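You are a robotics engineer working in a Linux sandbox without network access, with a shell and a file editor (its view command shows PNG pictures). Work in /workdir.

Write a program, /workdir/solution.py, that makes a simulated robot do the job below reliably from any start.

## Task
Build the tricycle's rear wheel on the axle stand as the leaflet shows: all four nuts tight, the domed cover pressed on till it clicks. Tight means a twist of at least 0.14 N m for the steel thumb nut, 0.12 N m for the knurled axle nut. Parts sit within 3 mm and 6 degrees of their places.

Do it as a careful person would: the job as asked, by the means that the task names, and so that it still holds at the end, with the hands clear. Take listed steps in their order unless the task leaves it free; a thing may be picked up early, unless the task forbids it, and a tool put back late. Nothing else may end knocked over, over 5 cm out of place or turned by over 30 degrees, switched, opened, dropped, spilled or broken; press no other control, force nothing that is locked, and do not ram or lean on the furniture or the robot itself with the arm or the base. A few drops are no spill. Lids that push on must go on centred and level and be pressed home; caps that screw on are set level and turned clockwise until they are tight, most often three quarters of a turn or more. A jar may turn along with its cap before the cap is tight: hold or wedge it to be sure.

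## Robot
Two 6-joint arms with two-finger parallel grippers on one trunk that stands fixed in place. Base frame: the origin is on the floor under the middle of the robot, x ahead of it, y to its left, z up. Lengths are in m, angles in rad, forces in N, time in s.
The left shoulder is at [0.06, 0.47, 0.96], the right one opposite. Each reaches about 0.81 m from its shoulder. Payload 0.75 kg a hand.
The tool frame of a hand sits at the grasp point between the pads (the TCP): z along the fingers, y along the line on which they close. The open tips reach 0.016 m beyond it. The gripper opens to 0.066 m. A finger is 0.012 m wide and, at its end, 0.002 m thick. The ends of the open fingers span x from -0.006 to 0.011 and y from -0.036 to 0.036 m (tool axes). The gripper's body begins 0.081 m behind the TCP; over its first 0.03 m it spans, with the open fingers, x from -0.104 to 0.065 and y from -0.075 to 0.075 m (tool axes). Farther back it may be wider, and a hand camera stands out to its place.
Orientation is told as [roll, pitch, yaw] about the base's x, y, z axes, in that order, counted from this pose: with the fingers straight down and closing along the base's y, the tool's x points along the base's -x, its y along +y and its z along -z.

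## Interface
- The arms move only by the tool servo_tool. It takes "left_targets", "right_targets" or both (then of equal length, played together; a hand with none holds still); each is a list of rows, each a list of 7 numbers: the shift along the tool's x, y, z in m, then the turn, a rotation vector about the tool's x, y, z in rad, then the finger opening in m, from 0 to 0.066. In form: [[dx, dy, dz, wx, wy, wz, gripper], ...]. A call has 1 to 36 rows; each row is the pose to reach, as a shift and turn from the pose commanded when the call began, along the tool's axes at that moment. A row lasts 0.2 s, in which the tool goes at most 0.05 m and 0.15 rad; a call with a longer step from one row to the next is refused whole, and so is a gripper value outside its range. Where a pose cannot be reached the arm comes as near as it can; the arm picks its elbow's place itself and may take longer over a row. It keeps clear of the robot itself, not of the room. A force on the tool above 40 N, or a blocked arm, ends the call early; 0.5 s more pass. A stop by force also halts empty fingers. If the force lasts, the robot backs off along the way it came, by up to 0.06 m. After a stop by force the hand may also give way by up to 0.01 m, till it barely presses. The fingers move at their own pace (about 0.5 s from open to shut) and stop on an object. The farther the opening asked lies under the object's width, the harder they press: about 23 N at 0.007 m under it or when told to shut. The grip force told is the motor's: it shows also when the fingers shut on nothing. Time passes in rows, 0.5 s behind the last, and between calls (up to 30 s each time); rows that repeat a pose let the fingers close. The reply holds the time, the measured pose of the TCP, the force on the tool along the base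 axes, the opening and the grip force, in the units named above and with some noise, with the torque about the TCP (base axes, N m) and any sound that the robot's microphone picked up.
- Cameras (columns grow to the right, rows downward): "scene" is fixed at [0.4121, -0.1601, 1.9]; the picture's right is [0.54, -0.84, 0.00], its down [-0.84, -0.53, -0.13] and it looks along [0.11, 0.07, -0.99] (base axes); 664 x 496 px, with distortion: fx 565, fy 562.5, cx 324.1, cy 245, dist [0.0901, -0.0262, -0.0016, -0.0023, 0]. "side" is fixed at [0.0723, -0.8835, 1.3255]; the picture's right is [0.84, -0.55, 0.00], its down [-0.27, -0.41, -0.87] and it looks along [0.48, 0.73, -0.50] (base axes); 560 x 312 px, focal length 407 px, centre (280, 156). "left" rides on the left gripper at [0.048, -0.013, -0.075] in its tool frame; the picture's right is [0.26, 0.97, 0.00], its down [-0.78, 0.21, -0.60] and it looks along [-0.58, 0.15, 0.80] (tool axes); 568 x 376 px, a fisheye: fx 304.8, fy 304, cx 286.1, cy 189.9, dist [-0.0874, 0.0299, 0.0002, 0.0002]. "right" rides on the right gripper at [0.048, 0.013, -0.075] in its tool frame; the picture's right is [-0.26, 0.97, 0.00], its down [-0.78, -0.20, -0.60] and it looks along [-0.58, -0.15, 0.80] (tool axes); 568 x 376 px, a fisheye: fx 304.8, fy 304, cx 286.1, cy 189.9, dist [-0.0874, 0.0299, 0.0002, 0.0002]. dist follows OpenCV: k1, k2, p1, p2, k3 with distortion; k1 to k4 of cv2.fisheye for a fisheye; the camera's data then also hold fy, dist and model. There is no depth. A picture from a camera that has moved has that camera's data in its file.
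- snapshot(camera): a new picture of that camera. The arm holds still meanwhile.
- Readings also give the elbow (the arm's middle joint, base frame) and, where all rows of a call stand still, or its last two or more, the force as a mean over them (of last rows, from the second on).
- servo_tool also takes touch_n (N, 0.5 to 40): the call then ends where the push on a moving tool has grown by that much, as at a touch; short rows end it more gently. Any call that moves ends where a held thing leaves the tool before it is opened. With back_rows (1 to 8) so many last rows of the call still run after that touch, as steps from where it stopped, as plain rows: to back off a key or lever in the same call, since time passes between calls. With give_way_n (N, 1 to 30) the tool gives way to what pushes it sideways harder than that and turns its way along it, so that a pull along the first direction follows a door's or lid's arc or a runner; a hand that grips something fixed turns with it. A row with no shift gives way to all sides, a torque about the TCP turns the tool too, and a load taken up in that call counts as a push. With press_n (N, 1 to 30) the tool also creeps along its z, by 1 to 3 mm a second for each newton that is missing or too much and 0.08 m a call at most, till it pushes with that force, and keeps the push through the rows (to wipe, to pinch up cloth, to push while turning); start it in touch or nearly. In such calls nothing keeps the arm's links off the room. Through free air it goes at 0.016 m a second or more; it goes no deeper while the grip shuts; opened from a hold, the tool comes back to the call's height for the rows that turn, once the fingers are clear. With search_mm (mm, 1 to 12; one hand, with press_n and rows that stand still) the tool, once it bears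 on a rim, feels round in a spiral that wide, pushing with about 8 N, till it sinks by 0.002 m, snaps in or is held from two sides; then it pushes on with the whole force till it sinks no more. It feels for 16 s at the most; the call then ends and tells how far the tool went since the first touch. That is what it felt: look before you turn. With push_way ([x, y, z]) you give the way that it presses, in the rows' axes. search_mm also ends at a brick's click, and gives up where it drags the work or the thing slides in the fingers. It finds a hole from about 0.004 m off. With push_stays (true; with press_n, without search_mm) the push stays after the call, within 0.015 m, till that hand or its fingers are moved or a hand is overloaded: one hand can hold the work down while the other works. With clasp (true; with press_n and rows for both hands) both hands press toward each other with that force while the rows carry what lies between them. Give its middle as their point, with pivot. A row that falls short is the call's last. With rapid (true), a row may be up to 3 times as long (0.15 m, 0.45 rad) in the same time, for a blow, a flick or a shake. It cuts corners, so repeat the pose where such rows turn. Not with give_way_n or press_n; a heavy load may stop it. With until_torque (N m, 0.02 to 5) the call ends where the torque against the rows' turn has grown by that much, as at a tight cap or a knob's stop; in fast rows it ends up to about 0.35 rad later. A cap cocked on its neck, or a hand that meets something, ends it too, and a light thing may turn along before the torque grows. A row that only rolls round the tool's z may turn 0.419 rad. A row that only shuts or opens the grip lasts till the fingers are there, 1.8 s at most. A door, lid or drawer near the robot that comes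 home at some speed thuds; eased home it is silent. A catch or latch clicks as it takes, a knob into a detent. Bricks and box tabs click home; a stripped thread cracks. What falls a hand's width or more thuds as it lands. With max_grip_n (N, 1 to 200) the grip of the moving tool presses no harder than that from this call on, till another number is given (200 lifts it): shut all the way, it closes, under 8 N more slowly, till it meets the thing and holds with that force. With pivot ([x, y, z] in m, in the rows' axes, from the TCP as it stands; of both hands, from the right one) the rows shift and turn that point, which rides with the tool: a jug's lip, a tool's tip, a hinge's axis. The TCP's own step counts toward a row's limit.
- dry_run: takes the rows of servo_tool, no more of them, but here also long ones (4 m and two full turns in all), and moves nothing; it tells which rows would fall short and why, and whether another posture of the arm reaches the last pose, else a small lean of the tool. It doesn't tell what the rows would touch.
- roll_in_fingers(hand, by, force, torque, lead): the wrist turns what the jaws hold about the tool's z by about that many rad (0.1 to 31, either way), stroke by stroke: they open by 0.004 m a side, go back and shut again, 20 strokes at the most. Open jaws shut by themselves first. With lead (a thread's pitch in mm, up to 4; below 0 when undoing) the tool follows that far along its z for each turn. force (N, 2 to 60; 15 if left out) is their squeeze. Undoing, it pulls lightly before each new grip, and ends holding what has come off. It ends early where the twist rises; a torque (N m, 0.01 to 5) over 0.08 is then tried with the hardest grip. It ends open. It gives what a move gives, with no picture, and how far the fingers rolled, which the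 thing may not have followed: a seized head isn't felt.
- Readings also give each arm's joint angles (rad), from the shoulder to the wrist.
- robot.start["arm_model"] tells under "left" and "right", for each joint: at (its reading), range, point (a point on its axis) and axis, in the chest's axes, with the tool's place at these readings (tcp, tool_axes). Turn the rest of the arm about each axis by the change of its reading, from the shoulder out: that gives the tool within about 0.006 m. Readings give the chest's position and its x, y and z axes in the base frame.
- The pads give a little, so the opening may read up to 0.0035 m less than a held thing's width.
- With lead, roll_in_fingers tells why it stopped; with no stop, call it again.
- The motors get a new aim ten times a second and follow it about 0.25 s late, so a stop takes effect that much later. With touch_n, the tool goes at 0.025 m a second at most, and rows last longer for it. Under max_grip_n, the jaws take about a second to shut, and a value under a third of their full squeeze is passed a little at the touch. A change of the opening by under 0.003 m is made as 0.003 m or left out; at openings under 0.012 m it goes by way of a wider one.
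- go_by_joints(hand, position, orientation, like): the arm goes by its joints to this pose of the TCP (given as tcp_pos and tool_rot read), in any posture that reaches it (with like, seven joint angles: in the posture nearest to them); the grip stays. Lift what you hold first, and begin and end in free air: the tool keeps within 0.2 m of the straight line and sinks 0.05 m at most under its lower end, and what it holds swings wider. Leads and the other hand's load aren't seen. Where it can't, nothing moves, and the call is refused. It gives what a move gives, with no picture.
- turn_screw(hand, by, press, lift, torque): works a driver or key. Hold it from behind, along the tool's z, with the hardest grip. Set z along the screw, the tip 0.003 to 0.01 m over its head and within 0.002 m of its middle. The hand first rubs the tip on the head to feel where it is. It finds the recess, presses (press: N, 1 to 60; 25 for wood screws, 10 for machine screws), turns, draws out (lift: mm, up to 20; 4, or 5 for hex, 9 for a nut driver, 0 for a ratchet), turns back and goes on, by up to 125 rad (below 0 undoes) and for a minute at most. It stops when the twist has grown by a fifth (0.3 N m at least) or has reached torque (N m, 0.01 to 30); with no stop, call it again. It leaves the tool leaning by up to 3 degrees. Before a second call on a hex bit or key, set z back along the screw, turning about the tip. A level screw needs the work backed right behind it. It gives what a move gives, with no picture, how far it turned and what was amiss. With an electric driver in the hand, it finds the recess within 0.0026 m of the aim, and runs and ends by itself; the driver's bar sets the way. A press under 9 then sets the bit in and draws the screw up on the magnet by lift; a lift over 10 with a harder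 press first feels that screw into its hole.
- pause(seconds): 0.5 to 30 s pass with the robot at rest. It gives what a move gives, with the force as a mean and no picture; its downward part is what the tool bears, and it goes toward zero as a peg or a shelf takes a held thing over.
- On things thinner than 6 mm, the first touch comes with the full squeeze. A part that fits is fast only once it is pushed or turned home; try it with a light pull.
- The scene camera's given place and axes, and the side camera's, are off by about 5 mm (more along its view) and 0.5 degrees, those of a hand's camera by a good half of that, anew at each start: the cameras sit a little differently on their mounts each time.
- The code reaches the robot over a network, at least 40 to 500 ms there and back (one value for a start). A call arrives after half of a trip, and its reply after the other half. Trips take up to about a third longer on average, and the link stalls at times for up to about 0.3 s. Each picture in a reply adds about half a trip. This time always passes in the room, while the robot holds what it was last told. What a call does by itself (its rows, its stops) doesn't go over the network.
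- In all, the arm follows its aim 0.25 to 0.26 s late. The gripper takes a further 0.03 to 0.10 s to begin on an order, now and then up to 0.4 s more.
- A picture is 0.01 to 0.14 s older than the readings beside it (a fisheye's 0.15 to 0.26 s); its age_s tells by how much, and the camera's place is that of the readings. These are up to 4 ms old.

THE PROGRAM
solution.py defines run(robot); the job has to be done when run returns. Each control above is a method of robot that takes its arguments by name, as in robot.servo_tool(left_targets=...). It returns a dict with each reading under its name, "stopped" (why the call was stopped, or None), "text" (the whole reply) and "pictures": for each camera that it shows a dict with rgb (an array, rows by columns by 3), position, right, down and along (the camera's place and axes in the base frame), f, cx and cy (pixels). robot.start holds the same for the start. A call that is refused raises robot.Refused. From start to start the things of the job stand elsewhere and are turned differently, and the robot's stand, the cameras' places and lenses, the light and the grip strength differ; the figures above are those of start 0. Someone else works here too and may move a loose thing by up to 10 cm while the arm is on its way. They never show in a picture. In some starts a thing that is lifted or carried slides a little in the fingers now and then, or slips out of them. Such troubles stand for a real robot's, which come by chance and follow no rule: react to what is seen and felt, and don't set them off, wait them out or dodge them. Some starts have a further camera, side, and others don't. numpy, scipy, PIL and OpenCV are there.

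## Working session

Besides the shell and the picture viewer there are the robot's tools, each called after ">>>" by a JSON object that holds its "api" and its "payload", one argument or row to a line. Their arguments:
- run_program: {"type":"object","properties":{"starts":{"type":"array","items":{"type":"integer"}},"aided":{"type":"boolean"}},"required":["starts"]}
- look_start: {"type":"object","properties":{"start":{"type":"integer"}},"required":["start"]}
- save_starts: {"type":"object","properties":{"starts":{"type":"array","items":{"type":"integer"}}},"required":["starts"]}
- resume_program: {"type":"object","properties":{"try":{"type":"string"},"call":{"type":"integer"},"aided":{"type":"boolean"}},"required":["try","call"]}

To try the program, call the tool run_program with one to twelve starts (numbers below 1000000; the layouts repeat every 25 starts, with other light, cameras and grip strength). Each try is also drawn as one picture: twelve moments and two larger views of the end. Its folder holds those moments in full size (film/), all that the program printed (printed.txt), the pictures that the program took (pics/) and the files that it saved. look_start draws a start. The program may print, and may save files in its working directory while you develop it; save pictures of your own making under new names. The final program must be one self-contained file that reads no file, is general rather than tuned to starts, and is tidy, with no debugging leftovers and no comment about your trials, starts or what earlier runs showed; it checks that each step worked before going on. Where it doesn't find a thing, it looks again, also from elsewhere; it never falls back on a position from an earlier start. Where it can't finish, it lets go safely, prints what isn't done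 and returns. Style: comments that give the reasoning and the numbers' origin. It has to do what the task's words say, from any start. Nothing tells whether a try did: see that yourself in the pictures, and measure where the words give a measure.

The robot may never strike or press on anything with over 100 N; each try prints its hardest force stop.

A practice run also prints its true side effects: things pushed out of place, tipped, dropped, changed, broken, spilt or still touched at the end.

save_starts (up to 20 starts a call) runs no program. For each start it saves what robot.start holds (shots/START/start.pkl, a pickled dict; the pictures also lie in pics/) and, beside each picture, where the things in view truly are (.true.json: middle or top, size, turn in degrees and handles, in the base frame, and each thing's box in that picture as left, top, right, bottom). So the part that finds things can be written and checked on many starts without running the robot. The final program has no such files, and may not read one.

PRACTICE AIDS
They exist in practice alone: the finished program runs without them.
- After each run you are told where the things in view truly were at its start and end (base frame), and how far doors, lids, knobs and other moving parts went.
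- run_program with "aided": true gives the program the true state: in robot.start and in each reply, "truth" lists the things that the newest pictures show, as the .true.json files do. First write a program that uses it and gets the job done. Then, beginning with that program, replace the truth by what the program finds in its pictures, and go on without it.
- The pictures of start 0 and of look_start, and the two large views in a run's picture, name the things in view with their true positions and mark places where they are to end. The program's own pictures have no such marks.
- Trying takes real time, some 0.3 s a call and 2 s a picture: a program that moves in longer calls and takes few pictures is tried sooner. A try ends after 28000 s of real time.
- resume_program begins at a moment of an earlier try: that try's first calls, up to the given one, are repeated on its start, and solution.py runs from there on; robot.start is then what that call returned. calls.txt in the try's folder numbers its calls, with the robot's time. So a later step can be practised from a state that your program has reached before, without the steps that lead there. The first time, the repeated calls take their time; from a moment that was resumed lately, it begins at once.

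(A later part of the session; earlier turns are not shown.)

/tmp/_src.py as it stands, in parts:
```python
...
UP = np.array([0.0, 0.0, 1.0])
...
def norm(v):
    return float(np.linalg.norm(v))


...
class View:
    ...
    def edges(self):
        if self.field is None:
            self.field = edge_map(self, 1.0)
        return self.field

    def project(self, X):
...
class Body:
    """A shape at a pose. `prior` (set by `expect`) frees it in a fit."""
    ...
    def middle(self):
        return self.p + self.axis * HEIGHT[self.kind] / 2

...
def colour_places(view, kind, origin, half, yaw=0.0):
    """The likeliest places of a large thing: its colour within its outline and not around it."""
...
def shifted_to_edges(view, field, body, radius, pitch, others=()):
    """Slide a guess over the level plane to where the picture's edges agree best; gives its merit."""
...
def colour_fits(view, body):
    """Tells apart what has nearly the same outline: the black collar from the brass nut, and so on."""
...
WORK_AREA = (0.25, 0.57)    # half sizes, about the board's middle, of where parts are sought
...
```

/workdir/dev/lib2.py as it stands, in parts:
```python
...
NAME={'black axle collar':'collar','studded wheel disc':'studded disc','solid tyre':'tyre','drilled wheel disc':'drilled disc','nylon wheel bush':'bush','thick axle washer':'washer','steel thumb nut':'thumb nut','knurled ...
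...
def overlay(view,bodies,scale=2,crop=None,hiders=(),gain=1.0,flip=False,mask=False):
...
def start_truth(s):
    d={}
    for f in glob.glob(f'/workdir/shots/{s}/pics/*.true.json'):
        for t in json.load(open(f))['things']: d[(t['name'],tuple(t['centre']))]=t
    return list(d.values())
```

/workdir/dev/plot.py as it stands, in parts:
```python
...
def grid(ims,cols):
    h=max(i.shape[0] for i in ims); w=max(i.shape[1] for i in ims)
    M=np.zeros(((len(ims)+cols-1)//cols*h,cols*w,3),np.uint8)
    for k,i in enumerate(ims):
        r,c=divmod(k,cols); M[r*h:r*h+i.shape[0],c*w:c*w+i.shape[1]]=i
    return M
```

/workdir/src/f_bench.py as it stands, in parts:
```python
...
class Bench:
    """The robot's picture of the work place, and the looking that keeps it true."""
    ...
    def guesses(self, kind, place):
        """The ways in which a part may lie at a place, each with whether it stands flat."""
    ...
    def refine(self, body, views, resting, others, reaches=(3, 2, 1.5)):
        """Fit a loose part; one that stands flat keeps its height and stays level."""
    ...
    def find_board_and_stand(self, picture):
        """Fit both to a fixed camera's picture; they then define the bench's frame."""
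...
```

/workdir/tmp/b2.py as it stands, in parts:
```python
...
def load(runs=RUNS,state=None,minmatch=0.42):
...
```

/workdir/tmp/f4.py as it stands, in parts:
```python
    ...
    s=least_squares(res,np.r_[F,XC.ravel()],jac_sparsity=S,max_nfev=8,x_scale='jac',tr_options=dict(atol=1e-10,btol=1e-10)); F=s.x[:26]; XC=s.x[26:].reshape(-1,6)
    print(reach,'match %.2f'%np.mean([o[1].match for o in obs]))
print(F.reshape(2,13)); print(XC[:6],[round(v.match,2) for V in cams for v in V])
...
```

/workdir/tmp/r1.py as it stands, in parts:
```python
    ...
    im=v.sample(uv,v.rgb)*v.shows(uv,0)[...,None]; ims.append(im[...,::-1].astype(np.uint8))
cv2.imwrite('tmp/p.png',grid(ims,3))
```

```bash
cd /workdir; cat src/e_find.py src/f_bench.py
```

```text
# ------------------------------------------------------ finding things in pictures

BIG = ("studded disc", "tyre", "drilled disc")
SMALL = ("collar", "thumb nut", "bush", "washer", "axle nut", "cover")
EITHER_WAY_UP = ("collar", "washer", "axle nut", "tyre")


def top_view(view, image, origin, half, pitch):
    """`image` laid on the level plane through the body `origin`: values, places, where it is seen."""
    x, y = np.meshgrid(*(np.arange(-h, h, pitch) for h in half), indexing="ij")
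    places = origin.p + np.dstack([x, y, 0 * x]) @ origin.R.T
    uv = view.project(places)
    seen = view.shows(uv, 1) & ((places - view.p) @ view.R[:, 2] > 0.02)
    return view.sample(uv, image), places, seen


def peaks(score, apart, least, most):
    """Indices of the highest local maxima."""
    rows, columns = np.nonzero((score >= cv2.dilate(score, np.ones((apart, apart)))) & (score > least))
    order = np.argsort(-score[rows, columns])[:most]
    return rows[order], columns[order]


def has_colour(kind, rgb):
    """From 0 to 1, how much each pixel has that thing's colour. Ratios stand any light."""
    r, g, b = np.moveaxis(rgb + 1, -1, 0)
    if kind == "board":
        value = np.minimum(((r - b) / (r + b) - 0.06) / 0.06, (1.5 - r / g) / 0.1) * (r > 0.7 * np.median(r))
    elif kind == "stand":
        value = np.minimum(g - r, g - b) / g / 0.06
    elif kind == "tyre":
        value = (0.85 * np.median(r) - np.maximum(r, g)) / (0.2 * np.median(r))
    else:
        value = (r / g - 1.4) / 0.2
    return np.clip(value, 0, 1).astype(np.float32)


def colour_places(view, kind, origin, half, yaw=0.0):
    """The likeliest places of a large thing: its colour within its outline and not around it."""
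    pitch = 5 * MM
    colour, places, seen = top_view(view, has_colour(kind, view.smooth), origin, half, pitch)
    x, y = np.mgrid[-90:91, -90:91] * pitch
    if kind == "board":
        x, y = np.abs(x * np.cos(yaw) + y * np.sin(yaw)), np.abs(y * np.cos(yaw) - x * np.sin(yaw))
        inside, outside = (x < 0.16) & (y < 0.39), (x < 0.2) & (y < 0.43)
    else:
        radius, r = RADIUS.get(kind, 0.06), np.hypot(x, y)[66:-66, 66:-66]
        inside, outside = (r < radius) & (r > (0.066 if kind == "tyre" else 0)), r < radius + 0.03
    kernel = inside / inside.sum() - (outside & ~inside) / (outside & ~inside).sum()
    score = cv2.filter2D((colour - 0.5) * seen, -1, kernel.astype(np.float32), borderType=cv2.BORDER_CONSTANT)
    best = peaks(score, 11, 0.12, 4)
    return list(zip(score[best], places[best]))


def knots(view, origin, half):
    """Places where edges of all directions meet within a small part's width."""
    field = edge_map(view, 0.5)
    field, places, seen = top_view(view, np.dstack([field, np.linalg.norm(field, axis=2)]), origin, half, 1.5 * MM)
    sight = view.p - places
    distance = np.linalg.norm(sight, axis=2)
    seen &= (distance < 0.42) & (sight[..., 2] > 0.3 * distance)
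    field = cv2.GaussianBlur(field * seen[..., None], (0, 0), 6)
    # Edges are a few pixels wide at any distance, so near ones cover less of the plane.
    score = (field[..., 2] - np.linalg.norm(field[..., :2], axis=2)) * seen * 0.3 / distance
    return places[peaks(score.astype(np.float32), 15, 0.045, 14)]


def shifted_to_edges(view, field, body, radius, pitch, others=()):
    """Slide a guess over the level plane to where the picture's edges agree best; gives its merit."""
    pixel = norm(body.p - view.p) / view.focal[0]
    local, uv, normal, _ = visible_edges(view, body, others, max(3, RADIUS.get(body.kind, 0.1) / pixel / 8))
    if len(uv) < 12:
        return -np.inf
    steps = np.arange(-radius, radius + 1e-9, pitch)
    shifts = np.array([(x, y, 0) for x in steps for y in steps])
    if body.kind in SMALL:      # a small part moves in the picture without changing its form
        uv = uv + (view.project(body.middle + shifts) - view.project(body.middle))[:, None]
    else:
        uv = view.project(body.p + local @ body.R.T + shifts[:, None])
    score = edge_agreement(view, field, uv, normal)
    body.p = body.p + shifts[score.argmax()]
    return score.max() * np.sqrt(len(normal))


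def evidence(body):
    """After a fit: outline that lies on edges speaks for a guess, the rest against it."""
    return (body.match - 0.4) * body.seen


def colour_fits(view, body):
    """Tells apart what has nearly the same outline: the black collar from the brass nut, and so on."""
    angle = np.arange(24) * np.pi / 12
    ring = np.c_[np.cos(angle), np.sin(angle), 0 * angle]
    r = 0.75 * RADIUS[body.kind] if body.kind != "tyre" else 0.075
    own, around = (view.project(body.middle + points) for points in (r * ring @ body.R.T, 2.2 * r * ring))
    own, around = own[view.shows(own)], around[view.shows(around)]
    if len(own) < 4 or len(around) < 4:
        return False
    (red, green, blue), ground = np.median(view.sample(own), 0) + 1, np.median(view.sample(around))
    dark, yellow = green < 0.62 * ground, (red - blue) / (red + blue) > 0.42
    if body.kind.endswith("disc"):
        return red > 1.4 * green
    if body.kind in ("collar", "tyre"):
        return green < 0.85 * ground and not yellow
    if body.kind == "axle nut":
        return yellow and red < 1.9 * green
    return not yellow and (not dark or body.kind in ("thumb nut", "washer"))


# ------------------------------------------------------------- what lies where

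WORK_AREA = (0.25, 0.57)    # half sizes, about the board's middle, of where parts are sought


class Bench:
    """The robot's picture of the work place, and the looking that keeps it true."""

    def __init__(self, robot):
        self.robot = robot
        self.left, self.right = self.arms = [Arm(robot, side) for side in ("left", "right")]
        self.board = self.stand = None
        self.loose, self.built = [], []

    def on_board(self, p):
        """How far (m) inside the board's edge a place is, and the way out over the nearest edge."""
        local = (p - self.board.p) @ self.board.R
        inside = np.array([0.16, 0.39]) - np.abs(local[:2])
        i = inside.argmin()
        return inside[i], self.board.R[:, i] * np.sign(local[i])

    def floor(self, p):
        return self.board.p[2] - (BOARD_THICKNESS if self.on_board(p)[0] < 0 else 0)

    def held(self, arm):
        p, R = arm.pose()
        return [Body(arm.held.kind, p + R @ arm.held.p, R @ arm.held.R)] if arm.held else []

    def things(self, but=None):
        bodies = [self.stand] + self.built + self.loose + [b for arm in self.arms for b in self.held(arm)]
        return [body for body in bodies if body is not but]

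    # Room for the hand.

    def clearance(self, p, R, opening, but=None):
        """Least distance from the hand at this pose to the table, the leaflet and the things on it."""
        X = p + hand_points(opening) @ R.T
        local = (X - self.board.p) @ self.board.R
        over_board = (np.abs(local[:, :2]) < (0.163, 0.393)).all(1)
        # The fingertips may come close to the table; their height is planned apart.
        gap = min((local[:, 2] + BOARD_THICKNESS * ~over_board).min() + 6 * MM,
                  (0.185 + 0.2 * local[:, 2] - local[:, 0]).min())      # the leaflet leans back behind the board
        for body in [self.stand] + self.built + self.loose:
            if body is not but and norm(body.p - p) < 0.3:
                gap = min(gap, body.shape.distance((X - body.p) @ body.R).min())
        return gap

    def rest(self, arm):
        """Up and back beside the trunk, clear of the other arm's work and the scene camera's view."""
        p = np.array([0.24, 0.33 * np.sign(arm.shoulder[1]), 0.98])
        if norm(arm.pose()[0] - p) > 0.04:
            self.cross_to(arm, p, leaning(0.5 * azimuth_of(p - arm.shoulder), 0), rest=0)

    def cross_to(self, arm, p, R, **options):
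        """Go to a pose over everything that stands in the way."""
        here, axes = arm.pose()
        for lift in np.arange(0, 0.2, 0.015):
            level = min(here[2], p[2]) + lift
            over = [np.r_[point[:2], max(point[2], level)] for point in (here, p)]
            start, end = arm.solve(over[0], axes), arm.solve(over[1], R)
            if all(self.clear_way(arm, *arm.pose(start + (end - start) * s)) for s in np.linspace(0, 1, 16)[1:-1]):
                break
        path = arm.line(over[0], axes) if over[0][2] > here[2] + 1 * MM else []
        path += arm.arc(start, end)
        path += arm.line(p, R, start=(over[1], R)) if over[1][2] > p[2] + 1 * MM else []
        return arm.follow(path, **options)

    def clear_way(self, arm, p, R):
        """Whether a hand in passing, and what it holds, keeps a safe 15 mm from everything."""
        if self.stand is None:
            return p[2] > 0.9
        if arm.held:
            kind, axes = arm.held.kind, R @ arm.held.R
            angle = np.arange(24) * np.pi / 12
            ring = RADIUS[kind] * np.c_[np.cos(angle), np.sin(angle), 0 * angle]
            X = p + R @ arm.held.p + np.vstack([ring * s for s in (0, 0.25, 0.5, 0.75, 1)]) @ axes.T
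            if X[:, 2].min() < self.board.p[2] + 0.012 or any(
                    body.shape.distance((X - body.p) @ body.R).min() < 0.013
                    for body in [self.stand] + self.built + self.loose):
                return False
        return p[2] > self.board.p[2] + 0.035 and self.clearance(p, R, arm.width) > 0.015

    # Looking.

    def look(self, arm):
        """A picture from the hand, its pose fitted to the board, the stand and the wheel so far."""
        view = arm.snapshot()
        prior, marks = view.prior, [self.board, self.stand] + self.built
        hiders = self.loose + self.held(arm)
        doubt = np.sqrt(np.trace(view.cov[3:, 3:]))
        if doubt > 1.2 * DEG:
            turn_to_edges(view, marks, hiders, min(2.2 * doubt, 9 * DEG))
        fit([view], marks, (7, 5, 3, 2, 1.5) if doubt > 0.35 * DEG else (4, 2.5, 1.5), hiders)
        view.placed = view.seen > 40 and view.match > 0.5
        if view.placed:
            arm.learn(view, prior)
        else:
            view.p, view.R = prior[:2]
        return view

    def look_at(self, arm, point, distance, leans=(-0.15, 0.05, 0.25, 0.45, 0.65), turns=(0, 0.3, -0.3, 0.6, -0.6)):
        """Look at a point from `distance` or a little more, as steeply as the arm can."""
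        # Just short of the fingertips, the picture is free on both sides.
        sight = unit(np.array([-0.42, 0.0, 0.9]))
        outward = azimuth_of(point - arm.shoulder)
        for far, lean, off in itertools.product((distance, distance + 0.03, distance + 0.06), leans, turns):
            R = leaning(0.7 * outward + off, lean)
            p = point - R @ (arm.mount()[0] + far * sight)
            if arm.slack(p, R) > 0.04 and self.clearance(p, R, WIDE_OPEN) > 0.025:
                arm.opening = WIDE_OPEN
                self.cross_to(arm, p, R, rest=2)
                return self.look(arm)
        return None

    def recognise(self, view, place, kinds, radius=12 * MM):
        """The part of one of these kinds that best explains the edges near a place, or None."""
        field, others, guesses = view.edges(), self.things(), []
        for kind in kinds:
            for body, resting in self.guesses(kind, place):
                merit = shifted_to_edges(view, field, body, radius, max(radius / 8, 1.5 * MM), others)
                guesses.append((merit * (1.15 if resting else 1), resting, body))
        best = None
        for merit, resting, body in sorted(guesses, key=lambda guess: -guess[0])[:6]:
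            if merit > 0:
                self.refine(body, [view], resting, others, (4, 3, 2, 1.5))
                body.merit = evidence(body) * (1.2 if resting else 1)
                if (body.seen > 15 and body.match > 0.55 and colour_fits(view, body)
                        and (best is None or body.merit > best.merit)):
                    best = body
        return best

    def guesses(self, kind, place):
        """The ways in which a part may lie at a place, each with whether it stands flat."""
        inside, outward = self.on_board(place)
        top, radius, half = self.board.p[2], RADIUS[kind], HEIGHT[kind] / 2
        floors = [z for z, there in ((top, inside > -0.012), (top - BOARD_THICKNESS, inside < 0.012 - radius)) if there]
        poses = [(floor + half, UP, True) for floor in floors]
        if kind in SMALL and kind not in EITHER_WAY_UP:
            poses += [(floor + half, -UP, True) for floor in floors]
        if kind in SMALL and radius < 0.015:
            full = np.pi if kind in EITHER_WAY_UP else 2 * np.pi
            poses += [(floor + radius, heading(a), False) for floor in floors for a in np.arange(0, full, np.pi / 6)]
        if abs(inside + radius / 2) < radius + 0.012:    # half off the board, resting on its edge
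            for tilt in (np.arcsin(min(BOARD_THICKNESS / (share * radius), 0.7)) for share in (1, 1.7)):
                poses.append((top - BOARD_THICKNESS + radius * np.sin(tilt) + half * np.cos(tilt),
                              UP * np.cos(tilt) + outward * np.sin(tilt), False))
        for z, axis, resting in poses:
            for spin in np.arange(0, 120, 10) * DEG if kind.endswith("disc") else (0,):
                yield Body(kind, np.r_[place[:2], z] - axis * half, swing(UP, axis) @ turn(UP * spin)), resting

    def refine(self, body, views, resting, others, reaches=(3, 2, 1.5)):
        """Fit a loose part; one that stands flat keeps its height and stays level."""
        spin = 0.1 if body.kind.endswith("disc") else 0.01
        if resting:
            expect(body, (0.01, 0.01, 0.4 * MM), 0.005, spin)
        else:
            expect(body, (0.01, 0.01, 2 * MM), 0.2)
        fit(views, [body], reaches, others)
        body.resting = resting

    def note(self, body):
        """Enter a part that was seen, in place of what was believed to be there."""
        same = [old for old in self.loose if norm(old.middle - body.middle) < 0.016
                or (old.kind == body.kind and body.kind != "thumb nut")]
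        if not same or body.merit > max(old.merit for old in same):
            self.loose = [old for old in self.loose if old not in same] + [body]

    def spot_small(self, view):
        """Note all small parts that a hand's picture shows."""
        plane = Body("board", self.board.p + UP * 0.01, self.board.R)
        for place in knots(view, plane, WORK_AREA):
            if all(body.shape.distance(((place - body.p) @ body.R)[None])[0] > 0.008
                   for body in self.things() if body.kind not in SMALL):
                body = self.recognise(view, place, SMALL)
                if body:
                    self.note(body)

    def spot_big(self, view, kinds=BIG):
        plane = Body("board", self.board.p + UP * 0.012, self.board.R)
        for group in (("tyre",), ("studded disc", "drilled disc")):
            for _, place in colour_places(view, group[0], plane, WORK_AREA) if set(group) & set(kinds) else ():
                body = norm((place - self.stand.p)[:2]) > 0.1 and self.recognise(view, place, group)
                if body:
                    self.note(body)

    def find_board_and_stand(self, picture):
        """Fit both to a fixed camera's picture; they then define the bench's frame."""
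        view = View(picture)
        reach = Body("board", (0.55, 0, 0.75))     # the area before the robot, at the height of a table
        _, place, yaw = max(((*best, yaw) for yaw in np.arange(-30, 31, 3) * DEG
                             for best in colour_places(view, "board", reach, (0.55, 0.9), yaw)[:1]),
                            key=lambda found: found[0], default=(0, None, 0))
        if place is None:
            return False
        board = Body("board", place, turn(UP * yaw))
        shifted_to_edges(view, view.edges(), board, 0.03, 0.003)
        fit([view], [expect(board, (0.02, 0.02, 0.005), 0.002, 0.05)], (8, 5, 3, 2, 1.5))
        for _, place in colour_places(view, "stand", board, (0.2, 0.43)):
            stands = [Body("stand", place, turn(UP * yaw)) for yaw in np.arange(0, 180, 6) * DEG]
            stand = max(stands, key=lambda guess: shifted_to_edges(view, view.edges(), guess, 0.024, 0.003))
            fit([view], [expect(stand, (0.01, 0.01, 0.002), 0.002, 0.1)], (4, 3, 2, 1.5))
            if board.match > 0.45 and stand.match > 0.55:
                break
        else:
            return False
        # The board is level and the stand is on it, which the camera's given pose misses by a little.
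        for _ in range(2):
            for body in (board, stand):
                body.p[2], body.R = board.p[2], turn(UP * azimuth_of(body.R[:, 0]))
                expect(body, (0.01, 0.01, 1e-5), 1e-4, 0.05)
            fit([expect(view, 0.008, 0.7 * DEG)], [board, stand], (3, 2, 1.5))
        self.board, self.stand = board, stand
        self.spot_big(view)
        return True


def hand_points(opening):
    """Points all over the fingers and the gripper's body, in the tool frame."""
    blade, root = FINGER
    share = np.linspace(0, 1, 9)[:, None, None]
    finger = np.vstack([(blade[:4] * (1 - share) + blade[[4, 6, 5, 7]] * share).reshape(-1, 3), root])
    finger = finger + ACROSS * opening / 2
    return np.vstack([finger, finger * (1, -1, 1), PALM])


def turn_to_edges(view, marks, hiders, span):
    """Turn a view whose pose is off by degrees until the landmarks lie on their edges."""
    edges = [visible_edges(view, body, marks + hiders, 6) for body in marks]
    sight = np.vstack([body.p + edge[0] @ body.R.T for body, edge in zip(marks, edges)]) - view.p
    if len(sight) < 20:
        return
    fine, coarse = np.arange(-span, span, 0.7 * DEG), np.linspace(-span, span, 7)
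    turns = Rotation.from_rotvec(np.array(list(itertools.product(fine, fine, coarse))) @ view.R.T).as_matrix()
    score = edge_agreement(view, edge_map(view, 2.5), view.project(view.p + sight @ turns),
                           np.vstack([edge[2] for edge in edges]))
    trials = []
    for i in np.argsort(-score)[[0, 3, 10]]:
        trials.append(copy.copy(view))
        trials[-1].R = turns[i] @ view.R
        fit(trials[-1:], marks, (10, 8, 5, 3), hiders)
    best = max(trials, key=evidence)
    view.p, view.R = best.p, best.R
```

```bash
cd /workdir; cat dev/lib2.py dev/plot.py tmp/t1.py tmp/lay.py tmp/mont.py; cat solution.py
```

```text
import sys,glob,json,pickle,os,time
sys.path.insert(0,'/workdir/dev')
from plot import *
_src='\n'.join(open(f).read() for f in sorted(glob.glob('/workdir/src/*.py')))
open('/tmp/_src.py','w').write(_src)
exec(compile(_src,'/tmp/_src.py','exec'),globals())
np.set_printoptions(precision=2,suppress=True,linewidth=200)
NAME={'black axle collar':'collar','studded wheel disc':'studded disc','solid tyre':'tyre','drilled wheel disc':'drilled disc','nylon wheel bush':'bush','thick axle washer':'washer','steel thumb nut':'thumb nut','knurled axle nut':'axle nut','domed axle cover':'cover','axle stand':'stand','wheel board':'board'}
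def load_pic(f):
    d=json.load(open(f[:-4]+'.json')); d['rgb']=cv2.imread(f)[...,::-1].copy(); return d
def pics(run,cam=None):
    return sorted(glob.glob(run+'/pics/*_%s.png'%(cam or '*')),key=lambda f:int(os.path.basename(f).split('_')[0]))
def overlay(view,bodies,scale=2,crop=None,hiders=(),gain=1.0,flip=False,mask=False):
    im=np.clip(view.rgb[...,::-1]*gain,0,255).astype(np.uint8)
    if mask: im[view.hidden]=im[view.hidden]//2+(40,0,40)
    x0,y0,x1,y1=[int(c) for c in crop] if crop is not None else (0,0,view.width,view.height)
    x0=max(x0,0);y0=max(y0,0)
    im=cv2.resize(im[y0:y1,x0:x1],None,fx=scale,fy=scale,interpolation=cv2.INTER_CUBIC)
    for i,b in enumerate(bodies):
        l,uv,n,num=visible_edges(view,b,list(bodies)+list(hiders))
        for u in uv:
            c=((u-(x0,y0)+0.5)*scale-0.5)
            cv2.circle(im,(int(c[0]*16),int(c[1]*16)),14 if scale>=2 else 8,[(255,255,0),(255,0,255),(0,255,0),(0,255,255)][i%4],-1,cv2.LINE_AA,4)
    return im[::-1,::-1].copy() if flip else im
def start_truth(s):
    d={}
    for f in glob.glob(f'/workdir/shots/{s}/pics/*.true.json'):
        for t in json.load(open(f))['things']: d[(t['name'],tuple(t['centre']))]=t
    return list(d.values())
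import cv2, numpy as np
COL=[(200,0,0),(0,140,0),(0,0,220),(180,0,180),(0,150,200),(120,120,0),(0,0,0)]
def panel(series,w=600,h=200,title='',x=None,dots=False):
    im=np.full((h,w,3),255,np.uint8)
    ys=np.concatenate([np.asarray(s,float).ravel() for s in series]); ys=ys[np.isfinite(ys)]; lo,hi=ys.min(),ys.max(); hi=hi+1e-9
    xs=[np.arange(len(s)) if x is None else np.asarray(x[i] if isinstance(x,list) else x) for i,s in enumerate(series)]
    xl,xh=min(a.min() for a in xs),max(a.max() for a in xs)+1e-9
    Y=lambda v:int(h-15-(v-lo)/(hi-lo)*(h-35)); X=lambda v:int(50+(v-xl)/(xh-xl)*(w-60))
    for v in np.linspace(lo,hi,5):
        cv2.line(im,(50,Y(v)),(w,Y(v)),(225,225,225)); cv2.putText(im,'%.3g'%v,(0,Y(v)+4),0,0.35,(0,0,0))
    for v in np.linspace(xl,xh,6): cv2.putText(im,'%.3g'%v,(X(v)-12,h-2),0,0.35,(0,0,0))
    for i,s in enumerate(series):
        pts=[(X(a),Y(b)) for a,b in zip(xs[i],s) if np.isfinite(b)]
        if not dots: cv2.polylines(im,[np.array(pts)],False,COL[i%7],1,cv2.LINE_AA)
        for p in pts: cv2.circle(im,p,2 if dots else 1,COL[i%7],-1)
    cv2.putText(im,title,(55,12),0,0.45,(0,0,0)); return im
def grid(ims,cols):
    h=max(i.shape[0] for i in ims); w=max(i.shape[1] for i in ims)
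    M=np.zeros(((len(ims)+cols-1)//cols*h,cols*w,3),np.uint8)
    for k,i in enumerate(ims):
        r,c=divmod(k,cols); M[r*h:r*h+i.shape[0],c*w:c*w+i.shape[1]]=i
    return M
import sys; sys.path.insert(0,'dev')
from lib2 import *
class R: pass
ims=[]
for s in range(int(sys.argv[1]),int(sys.argv[2])):
    r=R(); r.start=pickle.load(open(f'shots/{s}/start.pkl','rb')); b=Bench(r); t0=time.time()
    m=[a.calibrate_mount(r.start['pictures'][a.side]) for a in b.arms]; t1=time.time()
    ok=b.find_board_and_stand(r.start['pictures']['scene']); T=start_truth(s)
    if not ok: print(s,m,'FAIL'); continue
    w=[t for t in T if 'washer' in t['name']][0]['centre']; S=np.array([w[0]+0.15,w[1]-0.23,0.7487]); off=b.stand.p-S
    out=''
    for x in b.loose:
        t=[t for t in T if NAME[t['name']]==x.kind][0]; out+=' %s %.2f %s t%d/%d'%(x.kind[:4],x.match,((x.middle-off-t['centre'])*1e3).round(),x.tilt/DEG,t['tilt'])
    print(s,all(m),'%.1fs %.1fs'%(t1-t0,time.time()-t1),'off',(off*1e3).round(),'rel',((b.stand.p-b.board.p)@b.board.R*1e3).round(1)[:2],'yaw %.1f %.1f'%(azimuth_of(b.board.R[:,0])/DEG,wrap(azimuth_of(b.stand.R[:,0]),np.pi)/DEG),'m %.2f %.2f'%(b.board.match,b.stand.match),out)
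import json,glob,pickle,numpy as np
short={'black axle collar':'collar','studded wheel disc':'stud','solid tyre':'tyre','drilled wheel disc':'drill','nylon wheel bush':'bush','thick axle washer':'wash','steel thumb nut':'tn','knurled axle nut':'kn','domed axle cover':'cover'}
for s in range(25):
    st=pickle.load(open(f'shots/{s}/start.pkl','rb'))
    d={}
    for f in glob.glob(f'shots/{s}/pics/*.true.json'):
        for t in json.load(open(f))['things']:
            d[(t['name'],tuple(t['centre']))]=t
    print(s,'cams',list(st['pictures']),'scene',st['pictures']['scene']['position'],'f',st['pictures']['scene']['f'],'L',st['left_tcp_pos'],'R',st['right_tcp_pos'])
    print('   ','; '.join(f"{short.get(k[0],k[0])} {k[1][0]:.3f},{k[1][1]:.3f},{t['foot_top_z'][0]:.3f}"+(f" T{t['tilt']}" if t.get('tilt') else '') for k,t in sorted(d.items())))
import cv2, numpy as np, sys
def mont(files, cols, out, scale=1.0):
    ims=[cv2.imread(f) for f in files]
    ims=[cv2.resize(i,None,fx=scale,fy=scale,interpolation=cv2.INTER_AREA if scale<1 else cv2.INTER_CUBIC) for i in ims]
    h=max(i.shape[0] for i in ims); w=max(i.shape[1] for i in ims)
    rows=(len(ims)+cols-1)//cols
    M=np.zeros((rows*h,cols*w,3),np.uint8)
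    for k,i in enumerate(ims):
        r,c=divmod(k,cols); M[r*h:r*h+i.shape[0],c*w:c*w+i.shape[1]]=i
        cv2.putText(M,'/'.join(files[k].split('/')[-3:])[-28:],(c*w+3,r*h+14),cv2.FONT_HERSHEY_SIMPLEX,0.45,(0,255,255),1)
    cv2.imwrite(out,M)
if __name__=='__main__':
    mont(sys.argv[4:],int(sys.argv[2]),sys.argv[1],float(sys.argv[3]))
import numpy as np, time, pickle
from scipy.spatial.transform import Rotation as Rot
R0=np.diag([-1.,1,-1])
J6=[0,1,3,4,5,6]
def rot_of(rpy): return Rot.from_euler('xyz',rpy).as_matrix()@R0
def rpy_of(R): return Rot.from_matrix(R@R0).as_euler('xyz')
def expm(w):
    t=np.linalg.norm(w)
    K=np.array([[0,-w[2],w[1]],[w[2],0,-w[0]],[-w[1],w[0],0]])
    if t<1e-9: return np.eye(3)+K
    return np.eye(3)+np.sin(t)/t*K+(1-np.cos(t))/t**2*K@K
def logm(R): return Rot.from_matrix(R).as_rotvec()
def leanR(az,lean,roll=0): return expm([0,0,az])@expm([0,-lean,0])@R0@expm([0,0,roll])
class Kin:
    def __init__(s,start,side):
        m=start['arm_model'][side]
        s.q0=np.array(m['at'])[J6]; s.rng=np.array(m['range'])[J6]
        o=np.array([0,0,0.96])
        s.pt=np.array(m['point'])[J6]+o; ax=np.array(m['axis'])[J6]; s.ax=ax/np.linalg.norm(ax,axis=1)[:,None]
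        s.tcp=np.array(m['tcp'])+o; s.Rt=Rot.from_matrix(np.array(m['tool_axes']).T).as_matrix()
    def fk(s,q,full=False):
        R=np.eye(3); t=np.zeros(3); P=[];A=[]
        for i in range(6):
            P.append(R@s.pt[i]+t); A.append(R@s.ax[i])
            E=expm(s.ax[i]*(q[i]-s.q0[i])); t=t+R@(s.pt[i]-E@s.pt[i]); R=R@E
        p=R@s.tcp+t; R=R@s.Rt
        if full:
            P=np.array(P);A=np.array(A)
            return p,R,np.vstack([np.cross(A,p-P).T,A.T]),P,A
        return p,R
    def ik(s,p,R,q,it=40):
        q=np.array(q,float)
        for _ in range(it):
            pp,RR,J,_,_=s.fk(q,True)
            e=np.r_[p-pp,logm(R@RR.T)]
            if np.abs(e).max()<1e-6: break
            d=np.linalg.solve(J.T@J+1e-6*np.eye(6),J.T@e)
            q+=d*min(1,0.3/np.abs(d).max())
            q[2]=max(q[2],0.22)
        return q,np.abs(e).max()
class Log:
    def __init__(s,robot): s.r=robot; s.log=[]; s.start=robot.start; s.Refused=robot.Refused; s.note=None
    def __getattr__(s,n):
        def f(**kw):
            rep=getattr(s.r,n)(**kw); s.log.append(dict(call=n,kw=kw,rep=rep,note=s.note)); return rep
        return f
    def save(s): pickle.dump(dict(start=s.start,log=s.log),open('log.pkl','wb'))
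class Arm:
    def __init__(s,robot,side):
        s.r=robot; s.side=side; s.k=Kin(robot.start,side); s.upd(robot.start); s.cp=s.p.copy(); s.cR=s.R.copy(); s.g=0.066; s.cq=s.q.copy()
    def upd(s,rep):
        s.rep=rep; s.p=np.array(rep[s.side+'_tcp_pos']); s.R=rot_of(rep[s.side+'_tool_rot'])
        s.q=s.k.ik(s.p,s.R,np.array(rep[s.side+'_joint angles'])[J6])[0]
    def rows(s,poses,**kw):
        rows=[[float(x) for x in list(s.cR.T@(p-s.cp))+list(logm(s.cR.T@R))+[s.g]] for p,R in poses]
        q=s.cq
        for p,R in poses: q,e=s.k.ik(p,R,q)
        s.r.note=dict(side=s.side,cq=q,q_before=s.q.copy(),tag=getattr(s,'tag',None))
        rep=s.r.servo_tool(**{s.side+'_targets':rows},**kw)
        s.upd(rep); s.cp,s.cR=poses[-1]; s.cq=q
        if rep['stopped']: print('STOPPED',rep['stopped'])
        return rep
    def move(s,p,R,g=None,step=0.03,hold=2,**kw):
        if g is not None: s.g=g
        p=np.array(p,float)
        q,e=s.k.ik(p,R,s.cq)
        if e>1e-4 or q[2]<0.4: print('unreachable',p); return None
        d=p-s.cp; w=logm(s.cR.T@R)
        n=int(max(1,np.ceil(np.linalg.norm(d)/step),np.ceil(np.linalg.norm(w)/0.12)))
        poses=[(s.cp+d*k/n,s.cR@expm(w*k/n)) for k in range(1,n+1)]
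        return s.rows(poses+[poses[-1]]*hold,**kw)
    def joints(s,q,hold=1,n=1):
        return s.rows([s.k.fk(s.cq+(q-s.cq)*(i+1)/n) for i in range(n)]+[s.k.fk(q)]*hold)
    def snap(s,cam=None):
        s.r.note=dict(side=s.side,cq=s.cq,q=s.q.copy(),tag=getattr(s,'tag',None),width=s.rep[s.side+'_gripper_width'])
        return s.r.snapshot(camera=cam or s.side)
def run(robot):
    robot=Log(robot)
    try: go(robot)
    finally: robot.save()
def go(robot):
    T=robot.start['truth']
    tr={t['name']:np.array(t['centre']) for t in T}
    w=tr['thick axle washer']; S=np.array([w[0]+0.15,w[1]-0.23,0.749])
    A={'left':Arm(robot,'left'),'right':Arm(robot,'right')}; L,R=A['left'],A['right']
    L.move([0.33,0.35,1.0],R0); R.move([0.33,-0.35,1.0],R0)
    for side,sy in (('left',0.47),('right',-0.47)):
        a=A[side]
        for t in sorted(T,key=lambda t:-t['centre'][1]*sy):
            c=np.array(t['centre'])
            if t['name'] in('wheel board',) or (c[1]>0.0)!=(side=='left'): continue
            az0=np.arctan2(c[1]-sy,c[0]-0.06); D=np.hypot(c[1]-sy,c[0]-0.06)
            big=t['size'][0]>0.1
            for daz,lean,back,up in ((0,0.1,0.0,0.035),(0.5,0.35,0.0,0.03),(-0.4,0.45,0.0,0.03))+(((0,0.3,0.05,0.03),) if big else ()):
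                az=az0+daz
                p=np.array([c[0],c[1],t['foot_top_z'][1]+up])-(back+(0.02 if big else 0))*np.array([np.cos(az),np.sin(az),0])
                for l2 in (lean,lean+0.15,lean+0.3):
                    q,e=a.k.ik(p,leanR(az,l2),a.cq)
                    if e<1e-4 and q[2]>0.45: break
                else: continue
                if q[4]<0.25: continue
                a.tag=t['name']
                a.move(a.cp+[0,0,max(0,0.88-a.cp[2])],a.cR,hold=0) if np.linalg.norm(p-a.cp)>0.08 else None
                a.move(np.r_[p[:2],max(a.cp[2],p[2])],leanR(az,l2),hold=0,step=0.045) if np.linalg.norm(p-a.cp)>0.08 else None
                if a.move(p,leanR(az,l2)) is not None: a.snap()
        a.move(a.cp+[0,0,0.12],a.cR,hold=0)
        a.move([0.33,0.35*np.sign(sy),1.0],R0)
    # fingers against the wall
    for side,sy in (('left',0.47),('right',-0.47)):
        a=A[side]; a.tag='fingers'
        a.move([0.55,sy*0.6,1.1],leanR(0,0.9))
        for g in (0.066,0.04,0.022,0.0):
            a.move(a.cp,a.cR,g=g,hold=4); a.snap()
        a.move(a.cp,a.cR,g=0.04,hold=4)
    # left looks at the right hand
    R.move([0.45,-0.15,1.0],leanR(0.3,0.3))
    L.tag='hand'
    L.move([0.42,0.07,0.98],leanR(-1.3,0.9),g=0.066)
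    for az in (0,0.8,1.5,-0.8,-1.5):
        R.move([0.45,-0.15,1.0],leanR(az,0.0)); L.snap()
```

View /workdir/start0/pics/000_scene.png

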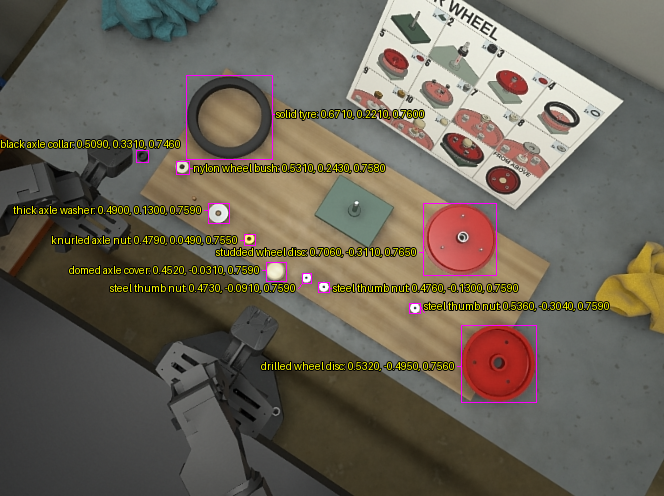

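```bash
cd /workdir; git add -A src dev >/dev/null 2>&1; git commit -qm "modules so far" ; python3 tmp/lay.py | grep -v cams | cut -c1-330; ls runs tmp
```

```text
    collar 0.509,0.331,0.740; cover 0.452,-0.031,0.749; drill 0.532,-0.495,0.738 T8; kn 0.479,0.049,0.749; bush 0.531,0.243,0.749; tyre 0.671,0.221,0.749; tn 0.473,-0.091,0.749; tn 0.476,-0.130,0.749; tn 0.536,-0.304,0.749; stud 0.706,-0.311,0.749; wash 0.490,0.130,0.757
    axle stand 0.590,-0.100,0.749; collar 0.449,0.217,0.749; cover 0.461,-0.131,0.749; drill 0.433,-0.424,0.749; kn 0.380,0.007,0.737 T90; bush 0.579,0.248,0.749; tyre 0.626,0.098,0.749; tn 0.394,-0.301,0.749; tn 0.432,-0.042,0.749; tn 0.438,0.017,0.749; stud 0.626,-0.295,0.749; wash 0.440,0.130,0.757; wheel board 0.550,-0.100,0
    axle stand 0.640,-0.100,0.749; collar 0.453,0.256,0.749; cover 0.490,0.005,0.749; drill 0.537,-0.505,0.736 T7; kn 0.434,0.033,0.737 T44; bush 0.497,0.247,0.749; tyre 0.685,0.209,0.749; tn 0.456,-0.053,0.749; tn 0.509,-0.096,0.749; tn 0.542,-0.289,0.749; stud 0.676,-0.295,0.749; wash 0.490,0.130,0.757; wheel board 0.600,-0.10
    axle stand 0.640,-0.100,0.749; collar 0.547,0.339,0.740; cover 0.472,-0.033,0.749; drill 0.471,-0.460,0.749; kn 0.441,-0.098,0.749; bush 0.562,0.203,0.749; tyre 0.692,0.212,0.749; tn 0.492,-0.270,0.749; tn 0.533,-0.337,0.749; tn 0.582,-0.242,0.749; stud 0.677,-0.358,0.749; wash 0.490,0.130,0.757; wheel board 0.600,-0.100,0.7
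    axle stand 0.490,-0.250,0.749; collar 0.430,0.123,0.749; cover 0.627,-0.273,0.738 T16; drill 0.318,-0.626,0.749; kn 0.282,-0.107,0.737 T36; bush 0.483,0.107,0.749; tyre 0.505,-0.025,0.749; tn 0.309,-0.294,0.749; tn 0.421,-0.387,0.749; tn 0.424,-0.451,0.749; stud 0.555,-0.470,0.749; wash 0.340,-0.020,0.757; wheel board 0.450,
    axle stand 0.640,-0.100,0.749; collar 0.469,0.210,0.749; cover 0.473,-0.030,0.749; drill 0.507,-0.466,0.749; kn 0.495,0.036,0.749; bush 0.529,0.350,0.740; tyre 0.636,0.146,0.749; tn 0.493,-0.099,0.749; tn 0.503,-0.146,0.749; tn 0.563,-0.349,0.749; stud 0.721,-0.320,0.749; wash 0.490,0.130,0.757; wheel board 0.600,-0.100,0.74
    axle stand 0.640,-0.100,0.749; collar 0.538,0.220,0.749; cover 0.445,-0.022,0.749; drill 0.484,-0.432,0.749; kn 0.490,0.068,0.749; bush 0.543,0.300,0.740; tyre 0.655,0.125,0.749; tn 0.490,-0.148,0.749; tn 0.560,-0.305,0.749; tn 0.565,-0.231,0.749; stud 0.683,-0.312,0.749; wash 0.490,0.130,0.757; wheel board 0.600,-0.100,0.74
    axle stand 0.590,-0.050,0.749; collar 0.585,0.306,0.749; cover 0.440,0.055,0.749; drill 0.470,-0.423,0.749; kn 0.379,0.130,0.739 T28; bush 0.491,0.288,0.749; tyre 0.580,0.149,0.749; tn 0.409,-0.120,0.749; tn 0.411,-0.307,0.749; tn 0.513,-0.174,0.749; stud 0.626,-0.245,0.749; wash 0.440,0.180,0.757; wheel board 0.550,-0.050,0
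    collar 0.564,0.323,0.749; cover 0.437,-0.082,0.749; drill 0.481,-0.423,0.749; kn 0.380,0.058,0.739 T31; bush 0.488,0.196,0.749; tyre 0.627,0.176,0.749; tn 0.412,-0.268,0.749; tn 0.446,-0.021,0.749; tn 0.502,-0.166,0.749; stud 0.626,-0.245,0.749; wash 0.440,0.180,0.757; wheel board 0.550,-0.050,0.740
    collar 0.485,0.281,0.749; cover 0.447,-0.062,0.749; drill 0.504,-0.416,0.749; kn 0.463,0.067,0.749; bush 0.606,0.345,0.740; tyre 0.674,0.197,0.749; tn 0.487,-0.136,0.749; tn 0.504,-0.190,0.749; tn 0.521,-0.296,0.749; stud 0.693,-0.343,0.749; wash 0.490,0.130,0.757; wheel board 0.600,-0.100,0.740
    axle stand 0.590,-0.150,0.749; collar 0.493,0.293,0.740; cover 0.400,-0.114,0.749; drill 0.444,-0.455,0.749; kn 0.496,0.033,0.749; bush 0.375,0.139,0.735 T90; tyre 0.608,0.164,0.749; tn 0.417,-0.273,0.749; tn 0.440,-0.339,0.749; tn 0.510,-0.288,0.749; stud 0.626,-0.345,0.749; wash 0.440,0.080,0.757; wheel board 0.550,-0.150,
    axle stand 0.640,-0.200,0.749; collar 0.453,0.134,0.749; cover 0.490,-0.095,0.749; drill 0.528,-0.505,0.749; kn 0.441,-0.176,0.749; bush 0.465,0.222,0.740; tyre 0.672,0.133,0.749; tn 0.432,-0.397,0.740; tn 0.483,-0.149,0.749; tn 0.531,-0.315,0.749; stud 0.702,-0.440,0.749; wash 0.490,0.030,0.757; wheel board 0.600,-0.200,0.7
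    axle stand 0.540,-0.200,0.749; collar 0.377,0.098,0.749; cover 0.406,-0.167,0.749; drill 0.381,-0.587,0.749; kn 0.368,-0.045,0.749; bush 0.495,0.233,0.740; tyre 0.509,0.020,0.749; tn 0.377,-0.378,0.749; tn 0.395,-0.101,0.749; tn 0.571,-0.506,0.749; stud 0.576,-0.395,0.749; wash 0.390,0.030,0.757; wheel board 0.500,-0.200,0.7
    axle stand 0.590,-0.150,0.749; collar 0.593,0.268,0.740; cover 0.439,-0.053,0.749; drill 0.533,-0.531,0.749; kn 0.380,0.033,0.738 T29; bush 0.393,0.091,0.749; tyre 0.601,0.107,0.749; tn 0.355,-0.357,0.740 T180; tn 0.414,-0.184,0.749; tn 0.485,-0.270,0.749; stud 0.626,-0.345,0.749; wash 0.440,0.080,0.757; wheel board 0.550,-0
    collar 0.526,0.339,0.740; cover 0.503,-0.138,0.749; drill 0.549,-0.476,0.749; kn 0.430,-0.026,0.739 T30; bush 0.448,0.244,0.749; tyre 0.676,0.162,0.749; tn 0.454,-0.219,0.749; tn 0.490,-0.289,0.749; tn 0.541,-0.240,0.749; stud 0.676,-0.295,0.749; wash 0.490,0.130,0.757
    collar 0.433,0.119,0.738 T38; cover 0.450,-0.113,0.749; drill 0.579,-0.479,0.749; kn 0.507,0.067,0.749; bush 0.633,0.329,0.740; tyre 0.637,0.143,0.749; tn 0.457,-0.239,0.749; tn 0.561,-0.242,0.749; tn 0.569,-0.351,0.749; stud 0.708,-0.309,0.749; wash 0.490,0.130,0.757; wheel board 0.600,-0.100,0.740
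    axle stand 0.590,-0.050,0.749; collar 0.501,0.290,0.749; cover 0.558,-0.164,0.749; drill 0.464,-0.453,0.735 T7; kn 0.381,0.052,0.739 T31; bush 0.487,0.219,0.749; tyre 0.640,0.206,0.749; tn 0.442,-0.046,0.749; tn 0.453,0.007,0.749; tn 0.558,-0.278,0.749; stud 0.669,-0.333,0.749; wash 0.440,0.180,0.757; wheel board 0.550,-0.05
    axle stand 0.590,-0.050,0.749; collar 0.596,0.295,0.749; cover 0.501,-0.223,0.749; drill 0.478,-0.355,0.749; kn 0.431,0.081,0.749; bush 0.519,0.309,0.749; tyre 0.663,0.149,0.749; tn 0.430,-0.015,0.749; tn 0.440,-0.239,0.749; tn 0.450,0.030,0.749; stud 0.670,-0.311,0.749; wash 0.440,0.180,0.757; wheel board 0.550,-0.050,0.740
    axle stand 0.540,-0.200,0.749; collar 0.478,0.153,0.749; cover 0.460,-0.324,0.749; drill 0.405,-0.529,0.749; kn 0.326,-0.276,0.737 T90; bush 0.462,0.236,0.740; tyre 0.582,0.018,0.749; tn 0.369,-0.158,0.749; tn 0.583,-0.494,0.749; tn 0.658,-0.207,0.749; stud 0.576,-0.395,0.749; wash 0.390,0.030,0.757; wheel board 0.500,-0.200
    axle stand 0.590,-0.050,0.749; collar 0.540,0.304,0.749; cover 0.459,-0.184,0.749; drill 0.437,-0.435,0.749; kn 0.379,0.138,0.738 T29; bush 0.614,0.373,0.740; tyre 0.605,0.175,0.749; tn 0.395,-0.072,0.749; tn 0.409,-0.128,0.749; tn 0.581,-0.345,0.749; stud 0.626,-0.245,0.749; wash 0.440,0.180,0.757; wheel board 0.550,-0.050,
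    collar 0.455,0.261,0.749; cover 0.453,-0.037,0.749; drill 0.493,-0.454,0.749; kn 0.456,0.078,0.749; bush 0.548,0.330,0.740; tyre 0.695,0.210,0.749; tn 0.449,-0.231,0.749; tn 0.536,-0.247,0.749; tn 0.626,-0.428,0.749; stud 0.676,-0.295,0.749; wash 0.490,0.130,0.757
    axle stand 0.590,-0.050,0.749; collar 0.492,0.150,0.749; cover 0.458,-0.009,0.749; drill 0.526,-0.434,0.749; kn 0.383,-0.030,0.737 T45; bush 0.487,0.250,0.749; tyre 0.632,0.215,0.749; tn 0.397,-0.139,0.749; tn 0.404,-0.395,0.749; tn 0.451,-0.217,0.749; stud 0.626,-0.245,0.749; wash 0.440,0.180,0.757; wheel board 0.550,-0.050
    axle stand 0.690,-0.150,0.749; collar 0.515,0.142,0.749; cover 0.516,-0.190,0.749; drill 0.616,-0.539,0.749; kn 0.493,-0.063,0.749; bush 0.500,0.298,0.740; tyre 0.709,0.201,0.749; tn 0.563,-0.102,0.749; tn 0.598,-0.308,0.749; tn 0.618,-0.355,0.749; stud 0.723,-0.332,0.749; wash 0.540,0.080,0.757; wheel board 0.650,-0.150,0.7
    collar 0.564,0.244,0.749; cover 0.502,-0.010,0.749; drill 0.476,-0.423,0.749; kn 0.430,-0.197,0.737 T32; bush 0.461,0.257,0.749; tyre 0.653,0.116,0.749; tn 0.462,-0.282,0.749; tn 0.492,-0.098,0.749; tn 0.497,-0.158,0.749; stud 0.676,-0.295,0.749; wash 0.490,0.130,0.757
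    axle stand 0.590,-0.100,0.749; collar 0.533,0.242,0.749; cover 0.424,-0.239,0.749; drill 0.520,-0.463,0.749; kn 0.406,0.074,0.749; bush 0.537,0.286,0.749; tyre 0.605,0.125,0.749; tn 0.401,-0.332,0.749; tn 0.405,-0.168,0.749; tn 0.484,-0.220,0.749; stud 0.626,-0.295,0.749; wash 0.440,0.130,0.757; wheel board 0.550,-0.100,0.74
runs:
003_start4
004_start0
005_start1
005_start12
005_start2
005_start24
006_start1
006_start10
006_start13

tmp:
b1.py
b2.py
b3.py
b4.py
c2.py
c3.py
cal1.py
crops.py
f1.py
f2.py
f3.py
f4.py
fr.pkl
fr.py
fr2.py
k1.py
k2.py
kdata.pkl
lay.py
leaf.png
m1.png
m2.png
mont.py
o1
o2
p.png
p2.png
r1.py
s1.py
s2.py
s3.py
state.pkl
state2.pkl
t1.py
z.pybash: git: command not found
```

```bash
cd /workdir; mkdir -p old/v1 && cp src/*.py old/v1/; cat > tmp/t2.py <<'E'
import sys; sys.path.insert(0,'dev')
from lib2 import *
class R: pass
ims=[]
for s in map(int,sys.argv[1:]):
    r=R(); r.start=pickle.load(open(f'shots/{s}/start.pkl','rb')); b=Bench(r)
    views=[]
    old=b.spot_big; b.spot_big=lambda v:views.append(v)
    ok=b.find_board_and_stand(r.start['pictures']['scene']); T=start_truth(s)
    if not ok:
        print(s,'FAIL'); ims.append(cv2.resize(r.start['pictures']['scene']['rgb'][...,::-1],(360,270))); continue
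    view=views[0]
    t=[t for t in T if NAME[t['name']]=='drilled disc'][0]
    plane = Body("board", b.board.p + UP * 0.012, b.board.R)
    pl=colour_places(view,'studded disc',plane,WORK_AREA)
    print(s,[(round(float(a),2),p[:2].round(3)) for a,p in pl],t['centre'])
    place=min(pl,key=lambda x:norm(x[1]-t['centre']))[1]
    out=[]
    for kind in ('drilled disc','studded disc'):
        gs=[(shifted_to_edges(view,view.edges(),g,0.012,0.0015),rest,g) for g,rest in b.guesses(kind,place)]
        m,rest,g=max(gs,key=lambda x:x[0]); b.refine(g,[view],rest,[],(4,3,2,1.5))
        print('   ',kind,'merit %.2f'%m,rest,'match %.2f'%g.match,g.seen,colour_fits(view,g),g.middle.round(3)); out.append(g)
    c=view.project(out[0].middle)
    ims.append(overlay(view,out[:1],3,(c[0]-60,c[1]-45,c[0]+60,c[1]+45)))
cv2.imwrite('tmp/p.png',grid(ims,4))
E
python3 tmp/t2.py 0 1 2 3 5 6 14 19 20 21 23 7
```

```text
0 [(0.95, array([ 0.7 , -0.31])), (0.95, array([ 0.52, -0.49]))] [0.532, -0.495, 0.756]
    drilled disc merit 7.19 False match 0.71 193 True [ 0.53 -0.49  0.76]
    studded disc merit 6.87 True match 0.46 173 True [ 0.52 -0.49  0.77]
1 [(0.94, array([ 0.61, -0.29])), (0.68, array([ 0.43, -0.41]))] [0.433, -0.424, 0.757]
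    drilled disc merit 7.20 True match 0.74 235 True [ 0.43 -0.42  0.76]
    studded disc merit 7.75 True match 0.54 215 True [ 0.42 -0.42  0.77]
2 [(0.9, array([ 0.67, -0.29])), (0.85, array([ 0.53, -0.5 ]))] [0.537, -0.505, 0.755]
    drilled disc merit 5.55 True match 0.45 146 True [ 0.53 -0.5   0.74]
    studded disc merit 5.63 True match 0.54 129 True [ 0.53 -0.51  0.75]
3 [(0.95, array([ 0.67, -0.36])), (0.91, array([ 0.47, -0.46])), (0.21, array([0.35, 0.28]))] [0.471, -0.46, 0.757]
    drilled disc merit 7.43 True match 0.77 210 True [ 0.47 -0.46  0.75]
    studded disc merit 7.64 True match 0.57 193 True [ 0.47 -0.47  0.76]
5 [(0.93, array([ 0.72, -0.33])), (0.91, array([ 0.51, -0.47])), (0.18, array([0.36, 0.29])), (0.17, array([0.36, 0.35]))] [0.507, -0.466, 0.757]
    drilled disc merit 7.57 True match 0.73 233 True [ 0.51 -0.47  0.76]
    studded disc merit 7.96 False match 0.50 211 True [ 0.51 -0.47  0.76]
6 [(0.9, array([ 0.68, -0.3 ])), (0.66, array([ 0.49, -0.43])), (0.2, array([ 0.35, -0.24])), (0.19, array([ 0.84, -0.36]))] [0.484, -0.432, 0.757]
    drilled disc merit 3.84 True match 0.43 165 True [ 0.48 -0.42  0.76]
    studded disc merit 4.04 True match 0.41 143 True [ 0.49 -0.43  0.77]
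14 [(0.94, array([ 0.68, -0.31])), (0.84, array([ 0.56, -0.48])), (0.13, array([0.37, 0.35])), (0.12, array([0.36, 0.28]))] [0.549, -0.476, 0.757]
    drilled disc merit 6.74 False match 0.44 229 True [ 0.56 -0.49  0.75]
    studded disc merit 7.40 True match 0.54 211 True [ 0.55 -0.49  0.76]
19 [(0.92, array([ 0.43, -0.43])), (0.91, array([ 0.61, -0.25])), (0.13, array([0.29, 0.41])), (0.13, array([0.29, 0.41]))] [0.437, -0.435, 0.757]
    drilled disc merit 7.53 True match 0.74 219 True [ 0.43 -0.43  0.75]
    studded disc merit 7.87 False match 0.54 200 True [ 0.43 -0.44  0.76]
20 [(0.95, array([ 0.67, -0.3 ])), (0.89, array([ 0.49, -0.46]))] [0.493, -0.454, 0.757]
    drilled disc merit 7.17 False match 0.76 235 True [ 0.49 -0.45  0.75]
    studded disc merit 7.63 True match 0.56 217 True [ 0.48 -0.46  0.76]
21 [(0.92, array([ 0.62, -0.25])), (0.91, array([ 0.53, -0.43]))] [0.526, -0.434, 0.757]
    drilled disc merit 7.73 False match 0.73 229 True [ 0.53 -0.43  0.74]
    studded disc merit 7.64 True match 0.57 211 True [ 0.52 -0.44  0.75]
23 [(0.95, array([ 0.66, -0.3 ])), (0.93, array([ 0.47, -0.43])), (0.15, array([0.34, 0.23])), (0.14, array([0.34, 0.16]))] [0.476, -0.423, 0.757]
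    drilled disc merit 7.51 False match 0.75 227 True [ 0.47 -0.42  0.75]
    studded disc merit 7.66 False match 0.51 209 True [ 0.46 -0.43  0.76]
7 FAIL
```

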